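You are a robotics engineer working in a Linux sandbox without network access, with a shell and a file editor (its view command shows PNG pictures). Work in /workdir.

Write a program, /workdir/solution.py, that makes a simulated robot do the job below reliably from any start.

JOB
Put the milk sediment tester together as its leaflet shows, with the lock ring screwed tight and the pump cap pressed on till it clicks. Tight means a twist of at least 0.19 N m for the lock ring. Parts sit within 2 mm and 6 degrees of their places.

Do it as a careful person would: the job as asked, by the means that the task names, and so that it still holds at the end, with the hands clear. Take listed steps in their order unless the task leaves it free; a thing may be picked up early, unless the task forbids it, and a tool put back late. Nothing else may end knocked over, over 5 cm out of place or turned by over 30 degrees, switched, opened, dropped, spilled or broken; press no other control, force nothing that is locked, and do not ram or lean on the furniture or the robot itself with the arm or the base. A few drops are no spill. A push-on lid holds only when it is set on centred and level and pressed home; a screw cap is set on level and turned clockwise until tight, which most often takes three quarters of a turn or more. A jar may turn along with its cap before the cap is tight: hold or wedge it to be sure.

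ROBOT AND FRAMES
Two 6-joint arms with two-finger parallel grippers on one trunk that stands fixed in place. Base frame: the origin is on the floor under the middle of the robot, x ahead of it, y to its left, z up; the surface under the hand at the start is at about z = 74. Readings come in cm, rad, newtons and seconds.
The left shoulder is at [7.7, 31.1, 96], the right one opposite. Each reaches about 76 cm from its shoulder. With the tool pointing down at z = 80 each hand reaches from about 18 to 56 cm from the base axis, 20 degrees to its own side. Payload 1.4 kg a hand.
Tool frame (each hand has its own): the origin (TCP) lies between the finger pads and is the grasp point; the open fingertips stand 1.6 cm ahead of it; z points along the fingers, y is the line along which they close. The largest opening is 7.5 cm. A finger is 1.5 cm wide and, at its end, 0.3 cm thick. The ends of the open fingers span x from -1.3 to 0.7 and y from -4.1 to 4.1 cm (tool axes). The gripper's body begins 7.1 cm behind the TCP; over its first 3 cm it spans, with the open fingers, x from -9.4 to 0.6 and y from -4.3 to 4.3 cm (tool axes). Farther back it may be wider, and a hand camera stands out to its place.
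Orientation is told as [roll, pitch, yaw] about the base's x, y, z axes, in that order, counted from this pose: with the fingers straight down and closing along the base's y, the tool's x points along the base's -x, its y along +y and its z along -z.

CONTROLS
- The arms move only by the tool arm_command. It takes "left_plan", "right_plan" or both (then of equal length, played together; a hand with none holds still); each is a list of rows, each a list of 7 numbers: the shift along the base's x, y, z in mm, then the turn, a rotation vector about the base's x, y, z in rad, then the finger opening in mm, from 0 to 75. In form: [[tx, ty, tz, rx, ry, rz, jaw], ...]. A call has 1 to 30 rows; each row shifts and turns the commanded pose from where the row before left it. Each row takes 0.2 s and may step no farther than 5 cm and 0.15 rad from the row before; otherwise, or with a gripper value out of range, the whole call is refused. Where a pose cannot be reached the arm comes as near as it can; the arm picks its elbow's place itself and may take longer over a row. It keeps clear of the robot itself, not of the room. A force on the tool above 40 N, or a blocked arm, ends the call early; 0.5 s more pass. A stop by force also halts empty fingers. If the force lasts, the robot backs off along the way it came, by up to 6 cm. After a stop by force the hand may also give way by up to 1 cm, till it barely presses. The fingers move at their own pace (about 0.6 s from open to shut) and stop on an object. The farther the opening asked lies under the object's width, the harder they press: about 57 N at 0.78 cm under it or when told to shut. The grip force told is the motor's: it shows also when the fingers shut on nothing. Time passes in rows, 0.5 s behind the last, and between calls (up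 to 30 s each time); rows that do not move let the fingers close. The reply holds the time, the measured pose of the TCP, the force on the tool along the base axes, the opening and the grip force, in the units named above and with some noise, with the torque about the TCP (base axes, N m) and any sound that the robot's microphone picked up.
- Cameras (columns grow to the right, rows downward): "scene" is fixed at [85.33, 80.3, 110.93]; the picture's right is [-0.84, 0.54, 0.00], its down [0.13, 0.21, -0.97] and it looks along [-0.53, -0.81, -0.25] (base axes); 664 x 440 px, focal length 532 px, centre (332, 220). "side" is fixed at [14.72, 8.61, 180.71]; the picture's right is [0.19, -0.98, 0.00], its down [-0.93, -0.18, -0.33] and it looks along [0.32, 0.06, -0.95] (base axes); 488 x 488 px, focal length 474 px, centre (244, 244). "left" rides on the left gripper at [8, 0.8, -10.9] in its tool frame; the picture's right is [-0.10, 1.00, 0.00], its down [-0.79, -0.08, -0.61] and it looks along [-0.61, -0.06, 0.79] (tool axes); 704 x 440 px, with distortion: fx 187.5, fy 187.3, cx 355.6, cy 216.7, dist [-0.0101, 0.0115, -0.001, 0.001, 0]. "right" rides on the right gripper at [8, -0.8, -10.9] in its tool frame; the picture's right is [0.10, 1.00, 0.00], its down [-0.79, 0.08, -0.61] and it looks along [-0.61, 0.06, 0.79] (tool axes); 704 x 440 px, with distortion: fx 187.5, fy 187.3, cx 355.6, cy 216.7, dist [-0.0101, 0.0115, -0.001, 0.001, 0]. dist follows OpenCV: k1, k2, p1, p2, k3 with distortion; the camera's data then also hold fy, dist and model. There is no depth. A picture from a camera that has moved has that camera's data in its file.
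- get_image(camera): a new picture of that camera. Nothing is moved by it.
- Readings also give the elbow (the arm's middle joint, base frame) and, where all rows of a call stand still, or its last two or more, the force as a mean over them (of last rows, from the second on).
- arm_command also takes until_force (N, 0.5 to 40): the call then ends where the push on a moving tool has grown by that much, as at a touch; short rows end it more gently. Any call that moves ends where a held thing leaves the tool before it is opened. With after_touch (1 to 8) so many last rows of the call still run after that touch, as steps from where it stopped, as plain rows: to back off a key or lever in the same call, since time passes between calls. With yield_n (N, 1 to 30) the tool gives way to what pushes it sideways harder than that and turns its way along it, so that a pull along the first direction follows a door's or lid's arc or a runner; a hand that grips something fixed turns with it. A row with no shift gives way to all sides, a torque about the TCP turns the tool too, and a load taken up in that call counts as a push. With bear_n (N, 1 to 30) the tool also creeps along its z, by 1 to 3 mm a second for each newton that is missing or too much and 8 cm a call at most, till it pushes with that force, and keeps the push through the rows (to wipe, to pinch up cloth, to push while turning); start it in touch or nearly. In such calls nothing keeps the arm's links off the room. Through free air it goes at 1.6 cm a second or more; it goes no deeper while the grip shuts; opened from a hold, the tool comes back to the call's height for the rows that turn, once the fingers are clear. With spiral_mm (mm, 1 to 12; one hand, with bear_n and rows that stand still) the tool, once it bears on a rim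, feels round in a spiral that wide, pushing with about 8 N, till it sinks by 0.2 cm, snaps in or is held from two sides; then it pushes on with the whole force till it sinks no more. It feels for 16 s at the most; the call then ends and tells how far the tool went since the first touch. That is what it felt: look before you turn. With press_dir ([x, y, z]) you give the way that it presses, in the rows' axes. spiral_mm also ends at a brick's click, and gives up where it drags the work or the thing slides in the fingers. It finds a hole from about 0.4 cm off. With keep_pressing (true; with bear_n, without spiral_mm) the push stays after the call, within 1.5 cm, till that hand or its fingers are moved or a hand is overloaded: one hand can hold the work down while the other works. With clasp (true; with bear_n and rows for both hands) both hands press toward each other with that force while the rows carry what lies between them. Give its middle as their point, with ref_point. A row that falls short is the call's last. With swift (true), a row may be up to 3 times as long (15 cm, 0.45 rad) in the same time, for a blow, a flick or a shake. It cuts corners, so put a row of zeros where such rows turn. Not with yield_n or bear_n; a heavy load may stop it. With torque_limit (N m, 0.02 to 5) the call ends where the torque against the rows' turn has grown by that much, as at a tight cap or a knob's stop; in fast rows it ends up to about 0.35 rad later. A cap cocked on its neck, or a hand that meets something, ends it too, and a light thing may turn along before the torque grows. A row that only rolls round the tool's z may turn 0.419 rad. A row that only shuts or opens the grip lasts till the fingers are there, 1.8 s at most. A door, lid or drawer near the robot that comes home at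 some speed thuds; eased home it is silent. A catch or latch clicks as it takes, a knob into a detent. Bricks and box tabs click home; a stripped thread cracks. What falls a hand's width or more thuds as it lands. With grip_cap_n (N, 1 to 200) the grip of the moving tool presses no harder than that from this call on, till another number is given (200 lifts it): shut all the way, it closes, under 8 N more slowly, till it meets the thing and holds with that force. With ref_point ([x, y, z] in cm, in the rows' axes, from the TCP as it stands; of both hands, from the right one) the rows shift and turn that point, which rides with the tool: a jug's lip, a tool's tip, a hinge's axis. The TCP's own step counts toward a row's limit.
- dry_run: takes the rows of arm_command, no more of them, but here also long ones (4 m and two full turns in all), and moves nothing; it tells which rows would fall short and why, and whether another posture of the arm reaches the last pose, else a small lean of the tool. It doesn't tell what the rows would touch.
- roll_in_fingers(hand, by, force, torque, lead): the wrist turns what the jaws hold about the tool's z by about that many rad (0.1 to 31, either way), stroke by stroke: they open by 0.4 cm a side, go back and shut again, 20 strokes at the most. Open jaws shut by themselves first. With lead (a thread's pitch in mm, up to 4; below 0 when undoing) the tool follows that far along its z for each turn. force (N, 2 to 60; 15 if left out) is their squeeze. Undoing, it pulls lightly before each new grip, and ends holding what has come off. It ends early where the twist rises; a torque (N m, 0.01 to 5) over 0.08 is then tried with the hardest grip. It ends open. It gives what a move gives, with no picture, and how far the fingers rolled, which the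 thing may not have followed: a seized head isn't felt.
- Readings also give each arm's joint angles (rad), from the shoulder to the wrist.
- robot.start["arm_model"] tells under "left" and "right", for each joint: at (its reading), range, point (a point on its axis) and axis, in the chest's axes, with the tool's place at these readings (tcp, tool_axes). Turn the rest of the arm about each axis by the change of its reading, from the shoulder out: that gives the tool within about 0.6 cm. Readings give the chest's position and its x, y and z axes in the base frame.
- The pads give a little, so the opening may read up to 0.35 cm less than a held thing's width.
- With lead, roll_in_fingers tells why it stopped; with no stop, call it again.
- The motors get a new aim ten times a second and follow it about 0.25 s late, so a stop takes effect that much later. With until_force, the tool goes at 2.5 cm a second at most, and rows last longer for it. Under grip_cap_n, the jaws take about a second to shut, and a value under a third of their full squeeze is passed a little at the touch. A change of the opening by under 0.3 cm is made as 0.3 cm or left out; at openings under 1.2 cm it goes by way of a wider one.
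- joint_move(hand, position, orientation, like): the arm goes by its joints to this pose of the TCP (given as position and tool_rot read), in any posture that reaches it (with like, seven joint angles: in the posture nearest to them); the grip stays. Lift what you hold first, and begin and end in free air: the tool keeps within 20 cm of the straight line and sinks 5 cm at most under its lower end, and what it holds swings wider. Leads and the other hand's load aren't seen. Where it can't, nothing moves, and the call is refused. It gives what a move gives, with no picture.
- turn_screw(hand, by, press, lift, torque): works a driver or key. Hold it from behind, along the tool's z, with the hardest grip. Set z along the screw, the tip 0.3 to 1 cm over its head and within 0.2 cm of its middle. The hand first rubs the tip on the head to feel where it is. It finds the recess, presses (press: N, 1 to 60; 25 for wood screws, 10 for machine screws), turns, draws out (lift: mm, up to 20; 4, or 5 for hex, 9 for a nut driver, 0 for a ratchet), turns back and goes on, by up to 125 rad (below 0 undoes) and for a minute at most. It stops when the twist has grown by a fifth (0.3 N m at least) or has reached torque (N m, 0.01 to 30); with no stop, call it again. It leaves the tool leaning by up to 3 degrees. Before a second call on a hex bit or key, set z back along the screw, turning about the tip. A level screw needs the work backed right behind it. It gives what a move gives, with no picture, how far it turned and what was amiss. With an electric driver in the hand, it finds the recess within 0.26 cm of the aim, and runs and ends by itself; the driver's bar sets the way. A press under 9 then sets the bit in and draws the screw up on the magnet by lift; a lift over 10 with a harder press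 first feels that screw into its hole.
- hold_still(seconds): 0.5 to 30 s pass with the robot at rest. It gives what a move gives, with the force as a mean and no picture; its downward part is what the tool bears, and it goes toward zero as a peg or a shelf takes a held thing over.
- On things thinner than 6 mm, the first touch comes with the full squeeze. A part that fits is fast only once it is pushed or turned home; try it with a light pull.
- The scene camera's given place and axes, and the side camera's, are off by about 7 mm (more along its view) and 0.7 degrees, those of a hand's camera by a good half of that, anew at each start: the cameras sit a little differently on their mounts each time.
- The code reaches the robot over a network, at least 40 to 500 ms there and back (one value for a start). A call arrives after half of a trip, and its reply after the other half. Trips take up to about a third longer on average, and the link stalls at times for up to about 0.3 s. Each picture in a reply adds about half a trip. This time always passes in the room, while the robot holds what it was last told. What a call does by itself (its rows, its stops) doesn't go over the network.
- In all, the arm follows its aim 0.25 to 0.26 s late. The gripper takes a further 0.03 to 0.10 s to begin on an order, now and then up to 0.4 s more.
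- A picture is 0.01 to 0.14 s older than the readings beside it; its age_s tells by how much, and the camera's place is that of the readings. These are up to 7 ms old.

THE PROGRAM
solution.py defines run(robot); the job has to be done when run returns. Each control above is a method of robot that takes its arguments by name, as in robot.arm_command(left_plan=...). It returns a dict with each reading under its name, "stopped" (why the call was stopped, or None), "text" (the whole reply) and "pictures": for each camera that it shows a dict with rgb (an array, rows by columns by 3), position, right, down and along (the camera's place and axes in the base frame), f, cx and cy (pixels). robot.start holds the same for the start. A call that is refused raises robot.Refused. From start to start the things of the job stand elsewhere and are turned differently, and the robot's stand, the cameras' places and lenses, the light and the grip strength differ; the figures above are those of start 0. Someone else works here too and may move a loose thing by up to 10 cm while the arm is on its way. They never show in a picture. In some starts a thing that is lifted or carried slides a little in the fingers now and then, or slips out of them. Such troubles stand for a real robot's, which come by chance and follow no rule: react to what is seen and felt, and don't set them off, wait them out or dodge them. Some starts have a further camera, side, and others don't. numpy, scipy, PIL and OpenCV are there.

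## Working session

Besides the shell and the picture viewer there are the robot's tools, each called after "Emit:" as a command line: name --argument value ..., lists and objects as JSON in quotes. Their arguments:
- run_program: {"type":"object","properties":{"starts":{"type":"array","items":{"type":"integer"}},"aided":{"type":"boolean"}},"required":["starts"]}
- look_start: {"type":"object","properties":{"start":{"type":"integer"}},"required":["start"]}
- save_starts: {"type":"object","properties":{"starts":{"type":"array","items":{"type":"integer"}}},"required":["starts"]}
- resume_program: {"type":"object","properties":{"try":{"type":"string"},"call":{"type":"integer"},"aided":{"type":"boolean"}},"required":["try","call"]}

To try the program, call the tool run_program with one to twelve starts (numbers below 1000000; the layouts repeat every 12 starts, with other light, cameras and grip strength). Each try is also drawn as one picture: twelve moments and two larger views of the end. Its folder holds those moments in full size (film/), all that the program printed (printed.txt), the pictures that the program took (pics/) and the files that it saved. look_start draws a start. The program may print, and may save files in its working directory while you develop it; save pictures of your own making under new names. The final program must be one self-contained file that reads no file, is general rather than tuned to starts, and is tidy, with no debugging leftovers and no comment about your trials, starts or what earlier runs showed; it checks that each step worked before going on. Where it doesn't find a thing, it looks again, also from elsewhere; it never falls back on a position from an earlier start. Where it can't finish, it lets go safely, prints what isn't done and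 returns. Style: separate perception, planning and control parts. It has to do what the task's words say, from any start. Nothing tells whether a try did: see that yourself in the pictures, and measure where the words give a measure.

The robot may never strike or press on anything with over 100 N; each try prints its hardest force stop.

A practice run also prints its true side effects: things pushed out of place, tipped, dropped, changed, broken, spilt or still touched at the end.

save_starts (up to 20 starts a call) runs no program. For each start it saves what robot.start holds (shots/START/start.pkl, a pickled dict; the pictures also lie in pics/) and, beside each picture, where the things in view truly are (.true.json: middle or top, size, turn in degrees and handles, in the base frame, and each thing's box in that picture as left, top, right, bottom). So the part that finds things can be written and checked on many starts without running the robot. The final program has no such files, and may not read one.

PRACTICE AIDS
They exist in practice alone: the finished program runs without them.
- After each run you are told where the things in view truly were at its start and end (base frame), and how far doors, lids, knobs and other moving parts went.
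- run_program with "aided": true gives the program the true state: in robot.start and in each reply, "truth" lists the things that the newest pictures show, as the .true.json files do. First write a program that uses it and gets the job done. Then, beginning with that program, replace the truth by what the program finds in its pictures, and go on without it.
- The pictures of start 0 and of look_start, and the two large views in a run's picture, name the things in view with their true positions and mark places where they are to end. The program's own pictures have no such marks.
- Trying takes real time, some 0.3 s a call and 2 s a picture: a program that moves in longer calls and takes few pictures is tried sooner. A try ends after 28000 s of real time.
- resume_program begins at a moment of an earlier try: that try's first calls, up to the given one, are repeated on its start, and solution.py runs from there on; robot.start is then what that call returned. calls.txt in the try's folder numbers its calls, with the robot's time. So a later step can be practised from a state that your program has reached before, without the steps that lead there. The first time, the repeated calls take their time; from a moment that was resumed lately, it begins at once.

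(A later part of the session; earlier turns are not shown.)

```bash
cd /workdir; cat src/a_head.py src/b_models.py
```

```text
"""Assembles the milk sediment tester with a two-armed robot.

Lengths are in cm and angles in rad, in a frame in which the bench top is level at z = BENCH.

  Models      shapes of the parts, the tester's foot and the gripper
  Perception  self-calibration of the arms, finding the parts, measuring their poses
  Planning    kinematics, clearances, choice of grasps and paths
  Control     guarded moves, picking, fitting, screwing, pressing, and the job's sequence
"""
import collections
import dataclasses
import functools
import itertools

import cv2
import numpy as np
from scipy.sparse.csgraph import dijkstra
from scipy.spatial import ConvexHull
from scipy.spatial.distance import cdist

BENCH = 74.0
HANDS = ("left", "right")
UP = np.array([0.0, 0.0, 1.0])
TOOL_DOWN = np.diag([-1.0, 1.0, -1.0])
deg = np.radians
norm = np.linalg.norm


def first(pair):
    return pair[0]


def unit(v):
    return v / np.maximum(norm(v, axis=-1, keepdims=True), 1e-12)


def rot(vector):
    return cv2.Rodrigues(np.asarray(vector, float))[0]


def rot_vector(R):
    v = np.array([R[2, 1] - R[1, 2], R[0, 2] - R[2, 0], R[1, 0] - R[0, 1]]) / 2
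    s, c = norm(v), (np.trace(R) - 1) / 2
    if c < -0.99:
        return cv2.Rodrigues(R)[0].ravel()
    return v * (np.arctan2(s, c) / s if s > 1e-9 else 1.0)


def rot_between(a, b):
    """The least rotation that takes the unit vector a to b."""
    v = np.cross(a, b)
    if norm(v) < 1e-9:
        return np.eye(3) if a @ b > 0 else rot(np.pi * unit(np.cross(a, [0.3, 1.0, 0.1])))
    return rot(unit(v) * np.arctan2(norm(v), a @ b))


def angle_between(a, b):
    return np.arctan2(norm(np.cross(a, b)), a @ b)


def orthonormal(M):
    u, _, vt = np.linalg.svd(M)
    return u @ vt


def axis_rot(k, angle):
    """The rotation about axis k (0, 1, 2 for x, y, z), for one angle or an array of them."""
    c, s, i, j = np.cos(angle), np.sin(angle), (k + 1) % 3, (k + 2) % 3
    R = np.zeros(np.shape(angle) + (3, 3))
    R[..., k, k], R[..., i, i], R[..., j, j], R[..., j, i], R[..., i, j] = 1, c, c, s, -s
    return R


def tool_axes(heading, tilt, lean=0.0):
    """Tool axes with the fingers tilted from straight down toward heading, and leaning sideways."""
    return axis_rot(2, heading) @ axis_rot(1, -tilt) @ axis_rot(0, lean) @ TOOL_DOWN


def heading_of(v):
    return np.arctan2(v[..., 1], v[..., 0])


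def level(heading):
    """The horizontal unit vector with this heading."""
    return axis_rot(2, heading)[..., 0]


def wrapped(angle):
    return (angle + np.pi) % (2 * np.pi) - np.pi


def combinations(*values):
    """Every combination of the given values, as one flat array for each of them."""
    return [a.ravel() for a in np.meshgrid(*values, indexing="ij")]


def lattice(reach, step, axes=np.eye(3)):
    ticks = np.arange(-round(reach / step), round(reach / step) + 1) * step
    return np.array(combinations(*[ticks] * len(axes))).T @ np.asarray(axes)


def times(R, v):
    return (R @ np.asarray(v, float)[..., None])[..., 0]


class Pose:
    """A rigid transform, or an array of them."""

    def __init__(self, p=(0, 0, 0), R=np.eye(3)):
        self.p, self.R = np.array(p, float), np.array(R, float)

    def __matmul__(self, other):
        return Pose(self.p + times(self.R, other.p), self.R @ other.R)

    def __getitem__(self, index):
        return Pose(self.p[index], self.R[index])

    @property
    def inverse(self):
        return Pose(-self.p @ self.R, self.R.T)

    @property
    def axis(self):
        return self.R[..., 2]

    def apply(self, X):
        if self.R.ndim == 2:
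            return np.asarray(X) @ self.R.T + self.p
        return X @ self.R.swapaxes(1, 2) + self.p[:, None]

    def local(self, X):
        return (np.asarray(X) - self.p) @ self.R

    def shifted(self, shift):
        return Pose(self.p + shift, self.R)

    def turned(self, R, about):
        return Pose(about + times(R, self.p - about), R @ self.R)

    def stepped(self, step):
        return Pose(self.p + step[:3], rot(step[3:]) @ self.R)

    def minus(self, other):
        """The step (shift, rotation vector) that leads from other to this pose."""
        return np.r_[self.p - other.p, rot_vector(self.R @ other.R.T)]


class Failure(Exception):
    """A step that did not work out."""


# ======================================================================================
# Models
# ======================================================================================

STEP, DARK_LINE = 0, 1  # kinds of edges in a picture


def edge_rows(points, tangents, kind=STEP, weight=1.0, label=0):
    """Edge samples as rows of point, tangent, kind, weight and label."""
    n = len(points)
    return np.c_[points, np.broadcast_to(tangents, (n, 3)), np.tile([kind, weight, label], (n, 1))]


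def line_edge(a, b, spacing, **how):
    a, b = np.asarray(a, float), np.asarray(b, float)
    n = max(2, int(norm(b - a) / spacing))
    return edge_rows(a + (b - a) * ((np.arange(n) + 0.5) / n)[:, None], unit(b - a), **how)


def circle_edge(centre, u, v, radius, spacing, **how):
    n = int(np.clip(2 * np.pi * radius / spacing, 10, 120))
    t = (np.arange(n) * 2 * np.pi / n)[:, None]
    return edge_rows(centre + radius * (np.cos(t) * u + np.sin(t) * v), np.cos(t) * v - np.sin(t) * u, **how)


def grazing_normals(eye, point, direction, radius):
    """Normals of a cylinder along its two outlines, as seen from the eye."""
    d = eye - point
    d = d - (d @ direction) * direction
    c = radius / max(norm(d), 1e-9)
    if c >= 1:
        return []
    u = unit(d)
    return [c * u + s * np.sqrt(1 - c * c) * np.cross(direction, u) for s in (1, -1)]


def outside(excess):
    """Signed distance from a box, given how far a point lies beyond each pair of its faces."""
    return norm(excess.clip(min=0), axis=-1) + excess.max(-1).clip(max=0)


class Convex:
    """A convex solid that may hide things from a camera."""

    def __init__(self, corners):
        self.planes = np.unique(ConvexHull(corners).equations.round(6), axis=0)

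    def hides(self, X, eye, margin=0.0):
        start = X @ self.planes[:, :3].T + self.planes[:, 3] - margin
        rate = (eye - X) @ self.planes[:, :3].T
        t = -start / np.where(np.abs(rate) < 1e-9, 1e-9, rate)
        enter = np.where(rate < 0, t, 0).max(1).clip(min=0)
        leave = np.where(rate >= 0, t, 1).min(1).clip(max=1)
        return enter < leave


def box_corners(low, high):
    return np.array(list(itertools.product(*zip(low, high))), float)


class Turned:
    """A body of revolution about its z axis, with its foot at z = 0.

    outline: its opaque cross-section as (r, z) corners; circles: (r, z, weight) of its rims;
    walls: (r, z0, z1, weight) of its outer walls; marks: (r, z) of printed rings; ball: (r, z, half height).
    """
    CELL = 0.025

    def __init__(self, outline, circles, walls, marks=(), ball=None):
        self.outline, self.circles, self.walls = np.array(outline, float), circles, walls
        self.marks, self.ball = marks, ball
        self.radius = self.outline[:, 0].max()
        self.height = max(self.outline[:, 1].max(), max(w[2] for w in walls), sum(ball[1:]) if ball else 0)
        self.drums = [w[:3] for w in walls]
        grid = np.zeros((int(self.height / self.CELL) + 6, int(self.radius / self.CELL) + 6), np.uint8)
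        cv2.fillPoly(grid, [np.round(self.outline / self.CELL + [0, 2]).astype(np.int32)], 1)
        if ball:
            r, z, half = (round(size / self.CELL) for size in ball)
            cv2.ellipse(grid, (0, z + 2), (r, half), 0, 0, 360, 1, -1)
        self.solid = cv2.erode(grid, np.ones((3, 3), np.uint8)).astype(bool)

    def hides(self, X, eye):
        centre, reach = UP * self.height / 2, np.hypot(self.radius, self.height / 2)
        ray = unit(eye - X)
        middle = ((centre - X) * ray).sum(1)
        half = np.sqrt((reach ** 2 - ((centre - X) ** 2).sum(1) + middle ** 2).clip(min=0))
        near, far = (middle - half).clip(min=0.06), np.minimum(middle + half, norm(eye - X, axis=1))
        hidden, test = np.zeros(len(X), bool), np.flatnonzero(far > near)
        if len(test):
            t = near[test, None] + (far - near)[test, None] * np.linspace(0, 1, 48) ** 1.5
            P = X[test, None] + t[..., None] * ray[test, None]
            i = np.round(P[..., 2] / self.CELL + 2).astype(int).clip(0, self.solid.shape[0] - 1)
            j = np.round(np.hypot(P[..., 0], P[..., 1]) / self.CELL).astype(int).clip(0, self.solid.shape[1] - 1)
            hidden[test] = self.solid[i, j].any(1)
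        return hidden

    def gap(self, X):
        """Distance of points from the body, taken as solid within its walls."""
        r, z = np.hypot(X[..., 0], X[..., 1]), X[..., 2]
        gaps = [outside(np.stack([r - radius, np.maximum(z0 - z, z - z1)], -1)) for radius, z0, z1 in self.drums]
        if self.ball:
            gaps.append(np.hypot(r, (np.abs(z - self.ball[1]) - self.ball[2] + self.ball[0]).clip(min=0)) - self.ball[0])
        return np.min(gaps, 0)

    def edges(self, eye, spacing):
        ex, ey = np.eye(3)[:2]
        rows = [circle_edge(UP * z, ex, ey, r, spacing, weight=w, label=k) for k, (r, z, w) in enumerate(self.circles)]
        rows += [circle_edge(UP * z, ex, ey, r, spacing, kind=DARK_LINE, label=20 + k) for k, (r, z) in enumerate(self.marks)]
        for k, (r, z0, z1, w) in enumerate(self.walls):
            rows += [line_edge(r * n + UP * z0, r * n + UP * z1, spacing, weight=w, label=40 + k)
                     for n in grazing_normals(eye, np.zeros(3), UP, r)]
        if self.ball:
            sizes, centre = np.array(self.ball)[[0, 0, 2]], UP * self.ball[1]
            toward = (eye - centre) / sizes
            c, R = min(1 / norm(toward), 0.99), sizes[:, None] * rot_between(UP, unit(toward))
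            rows.append(circle_edge(centre + c * R[:, 2], R[:, 0], R[:, 1], np.sqrt(1 - c * c), spacing / sizes[0], label=60))
        rows = np.vstack(rows)
        return rows[~self.hides(rows[:, :3], eye)]


class Block:
    """A box with rounded edges, standing on z = 0, centred on the z axis."""

    def __init__(self, size, rounding, creases, foot=1.0):
        self.half, self.rounding, self.creases, self.foot = np.array(size) / 2, rounding, creases, foot
        self.centre = UP * size[2] / 2
        inner = self.half - 0.3 * rounding - 0.03
        self.solid = Convex(box_corners(self.centre - inner, self.centre + inner))

    def hides(self, X, eye):
        return self.solid.hides(X, eye)

    def gap(self, X):
        return outside(np.abs(X - self.centre) - self.half)

    def edges(self, eye, spacing):
        rows, core, axes = [], self.half - self.rounding, np.eye(3)
        for k, si, sj in itertools.product(range(3), (1, -1), (1, -1)):
            a, b, along = si * axes[(k + 1) % 3], sj * axes[(k + 2) % 3], axes[k]
            middle = self.centre + (a + b) * core
            normals = [n for n in grazing_normals(eye, middle, along, self.rounding) if n @ a >= 0 and n @ b >= 0]
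            weight = self.foot if (a + b)[2] < 0 else 1.0
            label = k + 3 * int((a + b)[2] < 0)
            if not normals and self.creases and min((eye - middle) @ a, (eye - middle) @ b) > 0:
                normals, weight, label = [unit(a + b)], self.creases, label + 6
            for n in normals:
                point, length = middle + self.rounding * n, core[k] - 0.2
                if length > 0.3:
                    rows.append(line_edge(point - length * along, point + length * along, spacing, weight=weight, label=label))
        return np.vstack(rows) if rows else np.zeros((0, 9))


class Group:
    """Several shapes, each at its own offset."""

    def __init__(self, *members):
        self.members = [(shape, np.array(offset, float)) for shape, offset in members]

    def hides(self, X, eye, but=None):
        hidden = np.zeros(len(X), bool)
        for k, (shape, offset) in enumerate(self.members):
            if k != but:
                hidden |= shape.hides(X - offset, eye - offset)
        return hidden

    def gap(self, X):
        return np.min([shape.gap(X - offset) for shape, offset in self.members], 0)

    def edges(self, eye, spacing):
        parts = []
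        for k, (shape, offset) in enumerate(self.members):
            rows = shape.edges(eye - offset, spacing)
            rows[:, :3] += offset
            rows[:, 8] += 100 * k
            parts.append(rows[~self.hides(rows[:, :3], eye, but=k)])
        return np.vstack(parts)


def tube(inner, outer, height):
    return [(inner, 0), (outer, 0), (outer, height), (inner, height)]


def plain_disc(radius, height, foot=0.6):
    return Turned(tube(0, radius, height), [(radius, height, 1), (radius, 0, foot)], [(radius, 0, height, 1)])


# The tester's foot, with x toward the leaflet, and the tray that stands beside it.
NECK_TOP = 7.0
NECK = Turned(tube(1.6, 2.33, 2.4), [(2.34, 2.4, 1), (1.58, 2.4, 1)], [(2.33, 0.2, 2.2, 0.7)])
FOOT = Group((Block((11.87, 13.8, 0.8), 0.1, 0.25, 0.4), (0, 0, 0)),
             (Block((8.2, 8.2, 3.58), 0.6, 0, 0.7), (0, 0, 0.8)),
             (NECK, (0, 0, 4.6)))
POST = Turned(tube(0, 1.1, 1.6), [(1.1, 0, 0.3)], [(1.1, 0, 1.6, 0.7)])
CUP = Turned(tube(1.5, 2.0, 1.6), [(2.0, 1.6, 0.5), (1.5, 1.6, 0.5)], [(2.0, 0, 1.6, 0.7)])
TRAY = Group((Block((21, 8.05, 0.65), 0.08, 0.5, 0.7), (0, 0, 0.03)),
             (POST, (-7, 0, 0.6)), (POST, (0, 0, 0.6)), (CUP, (7, 0, 0.6)))
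TRAY_BESIDE_FOOT = Pose((-2, 14, 0))
LEAFLET_WIDTH = 44

INSERT = Turned([(0.5, 0), (1.55, 0), (1.55, 1.2), (2.25, 1.2), (2.25, 2.3), (1.8, 2.3), (1.8, 1.9), (0.5, 1.9)],
                [(2.24, 2.3, 1), (1.83, 2.27, 0.6), (2.25, 1.2, 1), (1.55, 0.03, 0.7), (0.5, 1.9, 0.5), (0.5, 0, 0.5)],
                [(2.24, 1.2, 2.3, 1), (1.55, 0, 1.2, 1)])
SIEVE = plain_disc(1.73, 1.0)
SEAL = Turned(tube(1.8, 2.25, 1.4), [(2.24, 1.36, 1), (1.8, 1.38, 0.7), (2.24, 0.04, 1), (1.8, 0.04, 1)], [(2.25, 0, 1.4, 1)])
PAD = plain_disc(1.7, 0.4)
BARREL = Turned([(1.3, 0), (1.65, 0), (1.65, 0.4), (2.25, 0.4), (2.25, 0.8), (1.3, 0.8)],
                [(2.23, 0.8, 1), (1.31, 0.82, 0.8), (2.24, 0.4, 0.7), (1.65, 0, 0.4), (1.85, 10, 0.7)],
                [(2.25, 0.4, 0.8, 1), (1.87, 1.0, 10, 0.6), (1.65, 0, 0.4, 0.3)],
                marks=[(1.88, 4 + 1.5 * k) for k in range(4)])
LOCK = Turned([(2.4, 0), (2.88, 0), (2.88, 4.5), (1.96, 4.5), (1.96, 4.0), (2.4, 4.0)],
              [(2.85, 4.5, 1), (1.95, 4.5, 1), (2.88, 0.03, 1), (2.42, 0, 0.5)], [(2.89, 0, 4.3, 1)], marks=[(2.87, 4.0)])
CAP = Turned([(1.95, 0), (2.37, 0), (2.37, 1.9), (0.8, 1.9), (0.8, 3.5), (0, 3.5), (0, 1.2), (1.95, 1.2)],
             [(2.37, 0, 1), (2.37, 1.9, 0.8), (1.97, 0, 0.3)], [(2.37, 0, 1.9, 1)], ball=(2.45, 5.39, 2.73))


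@dataclasses.dataclass
class Grip:
    """How a part is held."""
    width: float
    force: float  # N
    depth: float  # of the part's axis in the fingers
    low: float  # how far down on the part the fingertips reach
    angle: float  # the best one between the fingers and the part's axis, in degrees
    low_inverted: float = None  # like low, for a part that may come to stand on its head


@dataclasses.dataclass
class Gate:
    """A narrow place on a part's way down: own (a height on the part) passes height on its mate, and depth more."""
    mate: object
    height: float
    depth: float
    play: float = 0.07
    own: float = 0.0


def beads(*knots):
    """Overlapping spheres (x, y, z, r) along a line through the given ones."""
    rows = [np.array(knots[0], float)[None]]
    for a, b in zip(np.array(knots, float), np.array(knots[1:], float)):
        n = int(np.ceil(norm(b[:3] - a[:3]) / (0.35 + 0.6 * (a[3] + b[3]))))
        rows.append(np.linspace(a, b, n + 1)[1:])
    return np.vstack(rows)


class Gripper:
    """The hand at one opening, in its tool frame."""
    CORNER = np.array([0.6, 0.0, 1.6])  # of a fingertip, on the side of the camera
    OUTLINE = ([(0.6, 0.29, 1.5), (0.6, 0.51, 0.3), (0.6, 0.67, -0.7), (0.6, 1.0, -1.7), (0.6, 2.22, -4.6)],
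               [(-0.6, 0.02, 1.5), (-1.23, 0.01, 0.8), (-1.98, 0.03, 0), (-4.68, 0.21, -3)],
               [(0.6, 0.06, 1.6), (0.6, 0.18, 1.6)])  # of a finger: its outer edge, its inner edge and its tip
    FINGER = np.vstack([beads((0.48, 0, 1.48, 0.12), (0.3, 0, -0.7, 0.3), (-0.6, 0, -5.6, 1.2), (-8.2, 0, -5.9, 1.2)),
                        beads((0, 0, 1.48, 0.12), (-0.6, 0, 1.48, 0.12), (-2.4, 0, -0.8, 0.3), (-5.6, 0, -4.2, 0.8)),
                        beads((-0.8, 0, 0, 0.25), (-3.0, 0, -4.0, 0.9))])
    BODY = np.vstack([*(beads((-0.9, y, -8.3, 1.5), (-7.9, y, -8.3, 1.5)) for y in (-3, 0, 3)),
                      beads((-4.4, 0, -12, 3), (-4.4, 0, -17, 3)),
                      beads((0, 0, -12, 0.7), (7, 0, -12, 0.7)), [(8.7, 0, -11.8, 1.7)]])

    def __init__(self, opening):
        self.half = h = opening / 2
        tip = box_corners((-0.65, 0, 1.55), (0.6, 0.28, 1.6))
        neck = box_corners((-2.7, 0.05, -0.75), (0.6, 0.68, -0.7))
        root = [(-5.5, 0.2, -3.7), *box_corners((-9.2, 0.2, -7), (0.6, 2.5, -5.2))]
        self.pieces = [Convex((np.array(piece) + (0, h, 0)) * (1, side, 1)) for piece in ([*tip, *neck], [*neck, *root]) for side in (1, -1)]
        self.pieces += [Convex(box_corners((-9.4, -4.6, -9.5), (0.7, 4.6, -5.7))), Convex(box_corners((-7.3, -3, -22), (-1.5, 3, -9)))]
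        finger = self.FINGER + np.outer(h + self.FINGER[:, 3], (0, 1, 0, 0))
        self.spheres = np.vstack([finger, finger * (1, -1, 1, 1), self.BODY])
        self.spheres[:, 3] += np.minimum(0.07 * norm(self.spheres[:, [0, 2]] - (0, 1.6), axis=1), 0.8)

    def hides(self, X, eye, margin=0.1):
        return np.any([piece.hides(X, eye, margin) for piece in self.pieces], 0)

    def edges(self, eye, spacing):
        """The fingers' outline as the hand's own camera sees it."""
        lines = [(np.array(line) + (0, self.half, 0)) * (1, side, 1) for line in self.OUTLINE for side in (1, -1)]
        return np.vstack([line_edge(a, b, spacing) for line in lines for a, b in zip(line, line[1:])])


class Arm:
    """Kinematics of one arm: a swivel, three parallel hinges, a sideways hinge and a roll."""
    STIFFNESS = np.array([80, 80, 80, 10, 10, 10.0])  # N m per rad

    def __init__(self, model, chest):
        used = [0, 1, 3, 4, 5, 6]
        at, point = np.array(model["at"])[used], np.array(model["point"])[used] + chest
        self.limits = np.array(model["range"])[used]
        self.base = point[0] * (1, 1, 0)
        tool = Pose(np.array(model["tcp"]) + chest, orthonormal(np.array(model["tool_axes"]).T))
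        wrist = point[5] + ((point[4] - point[5]) @ tool.axis) * tool.axis
        self.wrist_in_tool = tool.local(wrist)
        chain = np.array([((p - self.base) @ level(heading_of(wrist - self.base)), p[2]) for p in (*point[1:4], wrist)])
        self.shoulder, links = chain[0], np.diff(chain, axis=0)
        self.lengths = norm(links, axis=1)
        self.slants = wrapped(np.arctan2(*links.T) - np.cumsum(at[1:4]))

    def joint_points(self, q):
        """Shoulder, elbow, the wrist's hinge and the wrist's middle."""
        angles = np.cumsum(q[..., 1:4], -1) + self.slants
        links = self.lengths[:, None] * np.stack([np.sin(angles), np.cos(angles)], -1)
        chain = self.shoulder + np.concatenate([0 * links[..., :1, :], np.cumsum(links, -2)], -2)
        return self.base + chain[..., :1] * level(q[..., :1]) + chain[..., 1:] * UP

    def hinge_axes(self, q):
        return axis_rot(2, q[..., 0]) @ axis_rot(1, q[..., 1:4].sum(-1) - np.pi)

    def forward(self, q):
        R = self.hinge_axes(q) @ axis_rot(0, np.pi / 2 - q[..., 4]) @ axis_rot(2, -q[..., 5]) @ TOOL_DOWN
        return Pose(self.joint_points(q)[..., 3, :] - times(R, self.wrist_in_tool), R)

    def inverse(self, pose):
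        """Joint angles for the pose, with the elbow up; out of reach they have the arm stretched."""
        wrist = pose.p + times(pose.R, self.wrist_in_tool) - self.base
        swivel = heading_of(wrist)
        M = axis_rot(2, -swivel) @ pose.R @ TOOL_DOWN
        pitch = np.arctan2(M[..., 0, 2], M[..., 2, 2]) + np.pi
        upper, fore, last = self.lengths
        r = np.hypot(wrist[..., 0], wrist[..., 1]) - self.shoulder[0] - last * np.sin(pitch + self.slants[2])
        z = wrist[..., 2] - self.shoulder[1] - last * np.cos(pitch + self.slants[2])
        bend = np.arccos(((r * r + z * z - upper ** 2 - fore ** 2) / (2 * upper * fore)).clip(-1, 1))
        lift = np.arctan2(r, z) - np.arctan2(fore * np.sin(bend), upper + fore * np.cos(bend))
        second, third = lift - self.slants[0], lift + bend - self.slants[1]
        return np.stack([swivel, second, third - second, pitch - third,
                         np.pi / 2 + np.arcsin(M[..., 1, 2].clip(-1, 1)), -np.arctan2(M[..., 1, 0], M[..., 1, 1])], -1)

    def leeway(self, q):
        """How far the joints are from their nearest limit; the elbow must stay well bent."""
        to_limits = np.minimum(q - self.limits[:, 0], self.limits[:, 1] - q).min(-1)
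        return np.minimum(to_limits, 0.5 * (q[..., 2] - deg(28)))

    def axes(self, q):
        """The joints' axes and a point on each."""
        hinge, points = self.hinge_axes(q), self.joint_points(q)
        axes = np.stack([UP + 0 * hinge[..., 0], *[hinge[..., 1]] * 3, -hinge[..., 0], self.forward(q).axis], -2)
        return axes, np.concatenate([self.base + 0 * points[..., :1, :], points, points[..., 3:, :]], -2)

    def jacobian(self, q, point):
        axes, through = self.axes(q)
        return np.vstack([np.cross(axes, point - through).T, axes.T])

    def weight_torques(self, q):
        """Roughly what the arm's own weight asks of each joint, in N m."""
        (axes, at), tool = self.axes(q), self.forward(q)
        masses = [(1.0, at[..., 1:3, :].mean(-2), 1), (1.0, at[..., 2:4, :].mean(-2), 2), (0.4, at[..., 3, :], 2),
                  (0.4, at[..., 4, :], 4), (0.7, tool.p + times(tool.R, (-4, 0, -10)), 5)]
        return sum(0.098 * mass * (np.cross(UP, middle[..., None, :] - at) * axes).sum(-1) * (np.arange(6) <= last)
                   for mass, middle, last in masses)

    def link_spheres(self, q):
        """Spheres round the forearm and the wrist's motors: their middles and radii."""
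        _, elbow, hinge, wrist = np.moveaxis(self.joint_points(q), -2, 0)
        outward = self.hinge_axes(q)[..., 0]
        middles = [elbow + t * (hinge - elbow) for t in (0, 0.25, 0.5, 0.75, 1)] + [wrist + 3 * outward, wrist + 6 * outward]
        return np.stack(middles, -2), np.array([6, 6, 6, 6, 5.5, 4.2, 4.2])
```

```bash
cd /workdir; cat src/g_control.py; cat w/hooks.py
```

```text
# ======================================================================================
# Control: the robot's hands
# ======================================================================================

STILL = np.zeros(6)


class Link:
    """The line to the robot. It keeps the latest readings and what has been heard."""

    def __init__(self, robot):
        self.robot, self.readings, self.sounds = robot, robot.start, []

    def call(self, name, **arguments):
        try:
            reply = getattr(self.robot, name)(**arguments)
        except self.robot.Refused as refusal:
            raise Failure(f"the robot refused {name}: {refusal}") from None
        self.sounds += [line for line in reply["text"].splitlines() if line.startswith("heard")]
        if "left_position" in reply:
            self.readings = reply
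        return reply

    def rest(self, seconds=0.5):
        self.call("hold_still", seconds=seconds)

    def tool(self, name):
        roll, pitch, yaw = self.readings[name + "_tool_rot"]
        return Pose(self.readings[name + "_position"], tool_axes(yaw, -pitch, roll))


def paced(arm, curve, speed):
    """Joint angles for the rows of a move along a curve that starts and ends gently; speed is in cm a row."""
    curve = np.vstack([np.linspace(a, b, 6, endpoint=False) for a, b in zip(curve, curve[1:])] + [curve[-1]])
    tools = arm.forward(curve)
    steps = np.array([tools[k + 1].minus(tools[k]) for k in range(len(curve) - 1)])
    effort = np.maximum(norm(steps[:, :3], axis=1) / speed, norm(steps[:, 3:], axis=1) / min(0.11, 0.06 * speed))
    effort = np.r_[0, np.cumsum(effort + 1e-9)]
    n = int(np.ceil(effort[-1])) + (2 if effort[-1] > 2 else 0)
    pace = np.minimum(np.minimum(np.arange(n) + 1, n - np.arange(n)), 3)
    at = np.r_[0, np.cumsum(pace)] / pace.sum() * effort[-1]
    return np.stack([np.interp(at, effort, joint) for joint in curve.T], 1)


class Hand:
    """One arm with its gripper and camera. Poses are true ones; joints are as the robot reads them."""
    BACKLASH = deg([0.18, 0, 0, 0, 0.2, 0])  # how far a link trails its motor
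    SLIM = 1.5  # the opening at which idle fingers are least in the way

    def __init__(self, link, name):
        start = link.readings
        self.link, self.name, self.side = link, name, 1 if name == "left" else -1
        self.arm = Arm(start["arm_model"][name], np.array(start["chest position"]))
        self.first_shot = start["pictures"][name], link.tool(name), self.opening
        self.stated_mount = link.tool(name).inverse @ View(start["pictures"][name]).pose
        self.errors = ArmErrors(self.arm, self.stated_mount)
        self.jaw, self.slack = 7.5, np.zeros(6)
        self.motors, self.heeded = self.arm.inverse(link.tool(name)), start
        self.other = self.load = None
        self.tried = []  # poses that it has worked from on the present part; another attempt prefers others

    def reading(self, what):
        return np.array(self.link.readings[f"{self.name}_{what}"], float)

    @property
    def opening(self):
        return float(self.reading("opening"))

    def heed(self, tool):
        """Take in a new reading of the tool's pose."""
        motors = self.arm.inverse(tool)
        self.slack = (self.slack + motors - self.motors).clip(-self.BACKLASH, self.BACKLASH)
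        self.motors, self.heeded = motors, self.link.readings

    @property
    def joints(self):
        if self.heeded is not self.link.readings:
            self.heed(self.link.tool(self.name))
        return self.motors - self.slack

    @property
    def pose(self):
        return self.errors.tool(self.joints)

    def picture(self):
        picture = self.link.call("get_image", camera=self.name)["pictures"][self.name]
        self.heed(self.link.tool(self.name))
        self.heed(View(picture).pose @ self.stated_mount.inverse)
        return picture

    def view(self, picture=None):
        other = Body(Gripper(self.other.opening), self.other.pose)
        return HandView(picture or self.picture(), self.errors, self.joints, Gripper(self.opening), [other])

    def calibrate_camera(self):
        self.set_jaw(self.SLIM)
        self.errors.mount = camera_mount([self.first_shot, (self.picture(), self.arm.forward(self.motors), self.opening)])

    def command(self, steps, **options):
        """Shift and turn the commanded pose by these steps. Gives the reason of a stop, if there is one."""
        rows = [[*(10 * step[:3]).tolist(), *step[3:].tolist(), 10 * self.jaw] for step in np.array(steps)]
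        for k in range(0, len(rows), 30):
            stopped = self.link.call("arm_command", **{self.name + "_plan": rows[k:k + 30]}, **options)["stopped"]
            if stopped:
                return stopped

    def steps(self, curve, speed):
        poses = self.arm.forward(paced(self.arm, curve, speed))
        return [poses[k + 1].minus(poses[k]) for k in range(len(poses.p) - 1)]

    def run_free(self, steps):
        """Make a move on which nothing should stop the hand, and in which it should keep what it holds."""
        stopped = self.command([*steps, STILL, STILL])
        if self.load is not None and not self.holds(self.load):
            raise Failure("it slipped out of the fingers")
        if stopped:
            raise Failure(f"the {self.name} arm was stopped: {stopped}")

    def move(self, curve, speed=3.0):
        self.run_free(self.steps(np.vstack([self.joints, curve]), speed))

    def glide(self, goal, speed=1.0):
        """Move the tool to a pose in a straight line."""
        start = self.pose
        step = goal.minus(start)
        shares = np.linspace(0, 1, 2 + int(norm(step[:3]) / 2))[1:]
        self.move([self.errors.readings_for(start.stepped(share * step)) for share in shares], speed)

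    def settle(self, goal, tolerance):
        """Correct the command, against the joints' friction and sag, until the readings show the tool at the goal."""
        if norm(goal.p - self.pose.p) > 0.8 or norm(goal.minus(self.pose)[3:]) > 0.05:
            self.glide(goal)
        start, asked = self.pose, np.zeros(6)
        for _ in range(10):
            miss = goal.minus(self.pose)
            askew = norm(miss[3:]) > 0.014
            if not askew and (np.abs(miss[:3]) < tolerance).all():
                break
            step = miss * np.repeat([0.85, askew], 3) / max(1, norm(miss[:3]), 10 * norm(miss[3:]))
            self.run_free([step])
            asked += step
            lag = asked - self.pose.minus(start)
            if norm(lag[:3]) > 1.0:
                self.run_free([-lag / 2] * 2)
                raise Failure("something is in the hand's way")

    def sink(self, point, rim, depth, play):
        """Lower a point of the tool to depth under the middle of a rim, in short steps that keep it in line.

        It gives up gently at whatever is in the way, and takes its weight off that again.
        """
        lag, waits = 0.0, 0
        for _ in range(40):
            offset = self.pose.apply(point) - rim
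            if offset[2] < 0.04 - depth or lag > 0.75:
                break
            wait = 0 < offset[2] < 0.3 and norm(offset[:2]) > play and waits < 5
            step = 0 if wait else min(0.13 + 0.25 * abs(offset[2]), 0.6, offset[2] + depth + 0.06) + 0.3 * lag
            self.run_free([np.r_[-0.65 * offset[:2], -step, 0, 0, 0]])
            sunk = (offset + rim - self.pose.apply(point))[2]
            lag, waits = 0 if sunk > 0.1 else lag + step - sunk, waits + wait
        if lag > 0.5:
            self.lift(lag - 0.1)

    def lift(self, height):
        self.run_free([np.r_[UP * height, 0, 0, 0]])

    def await_fingers(self):
        for _ in range(10):
            before = self.opening
            self.link.rest()
            if abs(self.opening - before) < 0.03:
                break

    def set_jaw(self, opening):
        opening = float(min(opening, 7.5))
        if abs(opening - self.jaw) > 0.01:
            options = {"grip_cap_n": 20} if opening < self.jaw else {}
            self.jaw = opening
            self.command([STILL] * 3, **options)
            self.await_fingers()

    def shut(self, force):
        self.jaw = 0.0
        self.command([STILL] * 5, grip_cap_n=force)
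        self.await_fingers()

    def twist(self, axis_point):
        """The torque on the tool about an upright axis through this point, in N m."""
        lever = (self.pose.p - axis_point) / 100
        return (self.reading("ft_torque") + np.cross(lever, self.reading("wrist_force")))[2]

    def holds(self, part):
        return -0.45 < self.opening - part.grip.width < 0.35
# development hooks, executed in the namespace of the solution
import pickle as _pk, io as _io, time as _time, os as _os, traceback as _tb
np.set_printoptions(precision=2,suppress=True,linewidth=200)
_G=globals()
class _P(_pk.Pickler):
    def persistent_id(s,o):
        if isinstance(o,type) and _G.get(o.__name__) is o: return ('g',o.__name__)
        if id(o) in _CONST: return ('g',_CONST[id(o)])
        if isinstance(o,np.ndarray) and o.ndim==3 and o.shape[0]>300:
            return ('pic',_PICS.get(_sig(o))) if o.dtype==np.uint8 else ('drop',0)
        if o is _S.get('robot') and o is not None: return ('robot',0)
    def reducer_override(s,o):
        if isinstance(o,Gripper): return Gripper,(o.half*2,)
        if isinstance(o,View): return _new,(type(o),),{k:v for k,v in o.__dict__.items() if k not in('image','field','features')}
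        if type(o).__name__ in _G and _G[type(o).__name__] is type(o): return _new,(type(o),),o.__dict__
        return NotImplemented
def _new(c): return object.__new__(c)
class _U(_pk.Unpickler):
    def persistent_load(s,p):
        if p[0]=='g': return _G[p[1]]
        if p[0]=='pic': return cv2.imread(p[1])[:,:,::-1].copy() if p[1] else None
        if p[0]=='robot': return _S.get('robot')
_CONST={id(v):k for k,v in list(_G.items()) if isinstance(v,(Turned,Group,Colour)) or k=='_new'}
_PICS={};_S={'truth':{},'calls':0,'n':0}
def _sig(a): return hash(a[::16,::16].tobytes())
def _dumps(o): f=_io.BytesIO();_P(f).dump(o);return f.getvalue()
def _loads(b): return _U(_io.BytesIO(b)).load()
def _log(*a):
    _print('[%d %.0fs]'%(_S['calls'],_S['A'].link.readings['time']),*a,file=_S.setdefault('log',None) or _S.__setitem__('log',open('log.txt','w')) or _S['log'],flush=True)
import builtins as _bi
_print=_bi.print
def _both(*a): _log(*a);_print('[%d]'%_S['calls'],*a,flush=True)
def _err(part):
    t=_S['truth'].get(part.name)
    if t is None or part.pose is None: return ''
    P=_S['A'].place;s=' est-true %s tilt %.0f/%s'%(np.round((part.middle-t['centre']-_S.get('bias',0))*10,1),np.degrees(angle_between(part.pose.axis,UP)),t.get('tilt'))
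    return s
def _wrap(cls,name,after=None,snap=False,before=None):
    f=getattr(cls,name)
    def g(self,*a,**k):
        if before: before(self,*a,**k)
        if snap:
            _S['n']+=1;_pk.dump((_S['n'],name,_dumps((self,a,k)),dict(_S['truth'])),_S['snap']);_S['snap'].flush()
        r=f(self,*a,**k)
        if after: after(r,self,*a,**k)
        return r
    setattr(cls,name,g)
def _install_hooks():
    def call(r,link,name,**k):
        _S['calls']+=1
        for t in r.get('truth') or []: _S['truth'][t['name']]=t
        if name=='get_image':
            c=k['camera'];_os.makedirs('im',exist_ok=True);fn=_os.path.abspath('im/%d_%s.png'%(_S['calls'],c));rgb=r['pictures'][c]['rgb'];cv2.imwrite(fn,rgb[:,:,::-1],[cv2.IMWRITE_PNG_COMPRESSION,1]);_PICS[_sig(rgb)]=fn
        if r.get('stopped'): _log('STOP',r['stopped'][:90])
        for l in r['text'].splitlines():
            if l.startswith('heard'): _log(l)
        _pk.dump((_S['calls'],name,k,{a:b for a,b in r.items() if a not in('pictures','truth','text')}),_S['rec'])
    _wrap(Link,'call',call)
    def off(P,part): return '%s'%np.round((part.pose.p-P.seat_of(part).p)*10,1)
    _wrap(WorkPlace,'calibrate',lambda r,P,v:_log('#%d calibrate'%_S['n'],r and P.foot.pose.p,P.leaflet is not None),True)
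    _wrap(WorkPlace,'search',lambda r,P,p,v,*a:_log('#%d search'%_S['n'],p.name,len(v),'%.2f'%r[0],r[1] and r[1].p,_err(p)),True)
    _wrap(WorkPlace,'track',lambda r,P,p,v,*a,**k:_log('#%d track'%_S['n'],p.name,r,'%.2f'%p.merit(v,P.others(p)),_err(p)),True)
    def held(r,P,p,v):
        t=_S['truth'].get(p.name);tr=''
        if t: tr='true off %s'%np.round((np.array(t['centre'])-UP*(p.shape.height/2+p.seat)-_S['foot'](P))*10,1)
        _log('#%d held'%_S['n'],p.name[:6],'%.2f'%r,'off',off(P,p),'tilt %.1f/%s'%(np.degrees(angle_between(p.pose.axis,UP)),t and t.get('tilt')),tr if len(v)>1 else _err(p),'in hand',p.in_hand.p)
    _wrap(WorkPlace,'track_held',held,True)
    _wrap(WorkPlace,'inspect',held if 0 else lambda r,P,p,v:held(r,P,p,v),True)
    def foot(P):
        c=P.foot.pose.p.copy();c[2]=74
        if abs(heading_of(P.foot.pose.R[:,0]))<0.1: c[:2]=np.round(c[:2])
        return c
    _S['foot']=foot
    def tr(r,*a):
        g=a[1].pose@r.hold;_log('PLAN',a[1].name,r.hand.name,'hd %.0f tilt %.0f'%(np.degrees(heading_of(g.R[:,1]))-90,np.degrees(angle_between(g.axis,-UP))),'stage',r.stage and r.stage.p)
    f=_G['plan_transfer']
    def pt(*a): r=f(*a);tr(r,*a);return r
    _G['plan_transfer']=pt
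    _wrap(Hand,'shut',lambda r,h,f:_log('shut',h.name,h.opening,*(['ring %.2f'%(_S['A'].place.parts[5].pose.p[2]-BENCH)] if h.load is None else [])))
    _wrap(WorkPlace,'check_stack',before=lambda P,v:P.stack and _log('top merit %.2f'%P.stack[-1].merit(v,P.others(P.stack[-1]))))
    def ck(A):
        part=A.place.next_part;tag='%s%s'%(part.name.split()[0],'F' if part in A.place.stack else '');_log('==== checkpoint',tag)
        open('ck_%d.pkl'%_S['calls'],'wb').write(_pk.dumps((_dumps(A),_S['calls'],_S['truth'],_PICS)))
    _wrap(Assembler,'advance',before=ck)
    _wrap(Assembler,'wind_up',lambda r,A,h,arc,p,t:_log('wind_up',r,'need %.2f'%t,'got %.2f'%h.twist(p)))
    if '_extra_hooks' in _G: _extra_hooks()
def _run(robot,resume=None):
    _G['print']=_both;_install_hooks();_S.update(robot=robot,snap=open('snaps.pkl','wb'),rec=open('rec.pkl','wb'));t0=_time.time()
    for t in robot.start.get('truth') or []: _S['truth'][t['name']]=t
    if resume:
        b,_S['calls'],tr,pics=_pk.load(open(resume,'rb'));_PICS.update(pics);_S['truth']={**tr,**_S['truth']};A=_loads(b)
        for h in A.hands: _PICS[_sig(h.first_shot[0]['rgb'])]=[v for v in pics.values() if v.endswith('0_%s.png'%h.name)][0]
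        fresh={p.name:p for p in parts_in_order()}
        for p in A.place.parts:
            for k in('grip','gates','clarity','core','probes','colour'): setattr(p,k,getattr(fresh[p.name],k))
            p.__dict__.setdefault('to_fasten',p.shape in(LOCK,CAP))
        for p in A.place.parts: p.__dict__.setdefault('doubt',.6)
        for h in A.hands: h.__dict__.setdefault('tried',[])
        A.__dict__.setdefault('random',np.random.default_rng(0))
        Assembler.survey=lambda s:None
    else:
        _os.makedirs('im',exist_ok=True)
        for c in HANDS:
            fn=_os.path.abspath('im/0_%s.png'%c);rgb=robot.start['pictures'][c]['rgb'];cv2.imwrite(fn,rgb[:,:,::-1]);_PICS[_sig(rgb)]=fn
        A=Assembler(robot)
    _S['A']=A
    try: A.run()
    except _Done: pass
    except Exception: _tb.print_exc(file=__import__('sys').stdout)
    if _S['truth'] and A.place.foot is not None:
        _both('TRUE off',*['%s %s'%(p.name[:4],np.round((np.array(_S['truth'][p.name]['centre'])-UP*(p.shape.height/2+p.seat)-_S['foot'](A.place))*10).astype(int)) for p in A.place.parts if p.name in _S['truth']])
    _S['rec'].flush();_both('END real %.0fs cpu %.0fs stack %d'%(_time.time()-t0,_time.process_time(),len(A.place.stack)))
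class _Done(BaseException): pass
```

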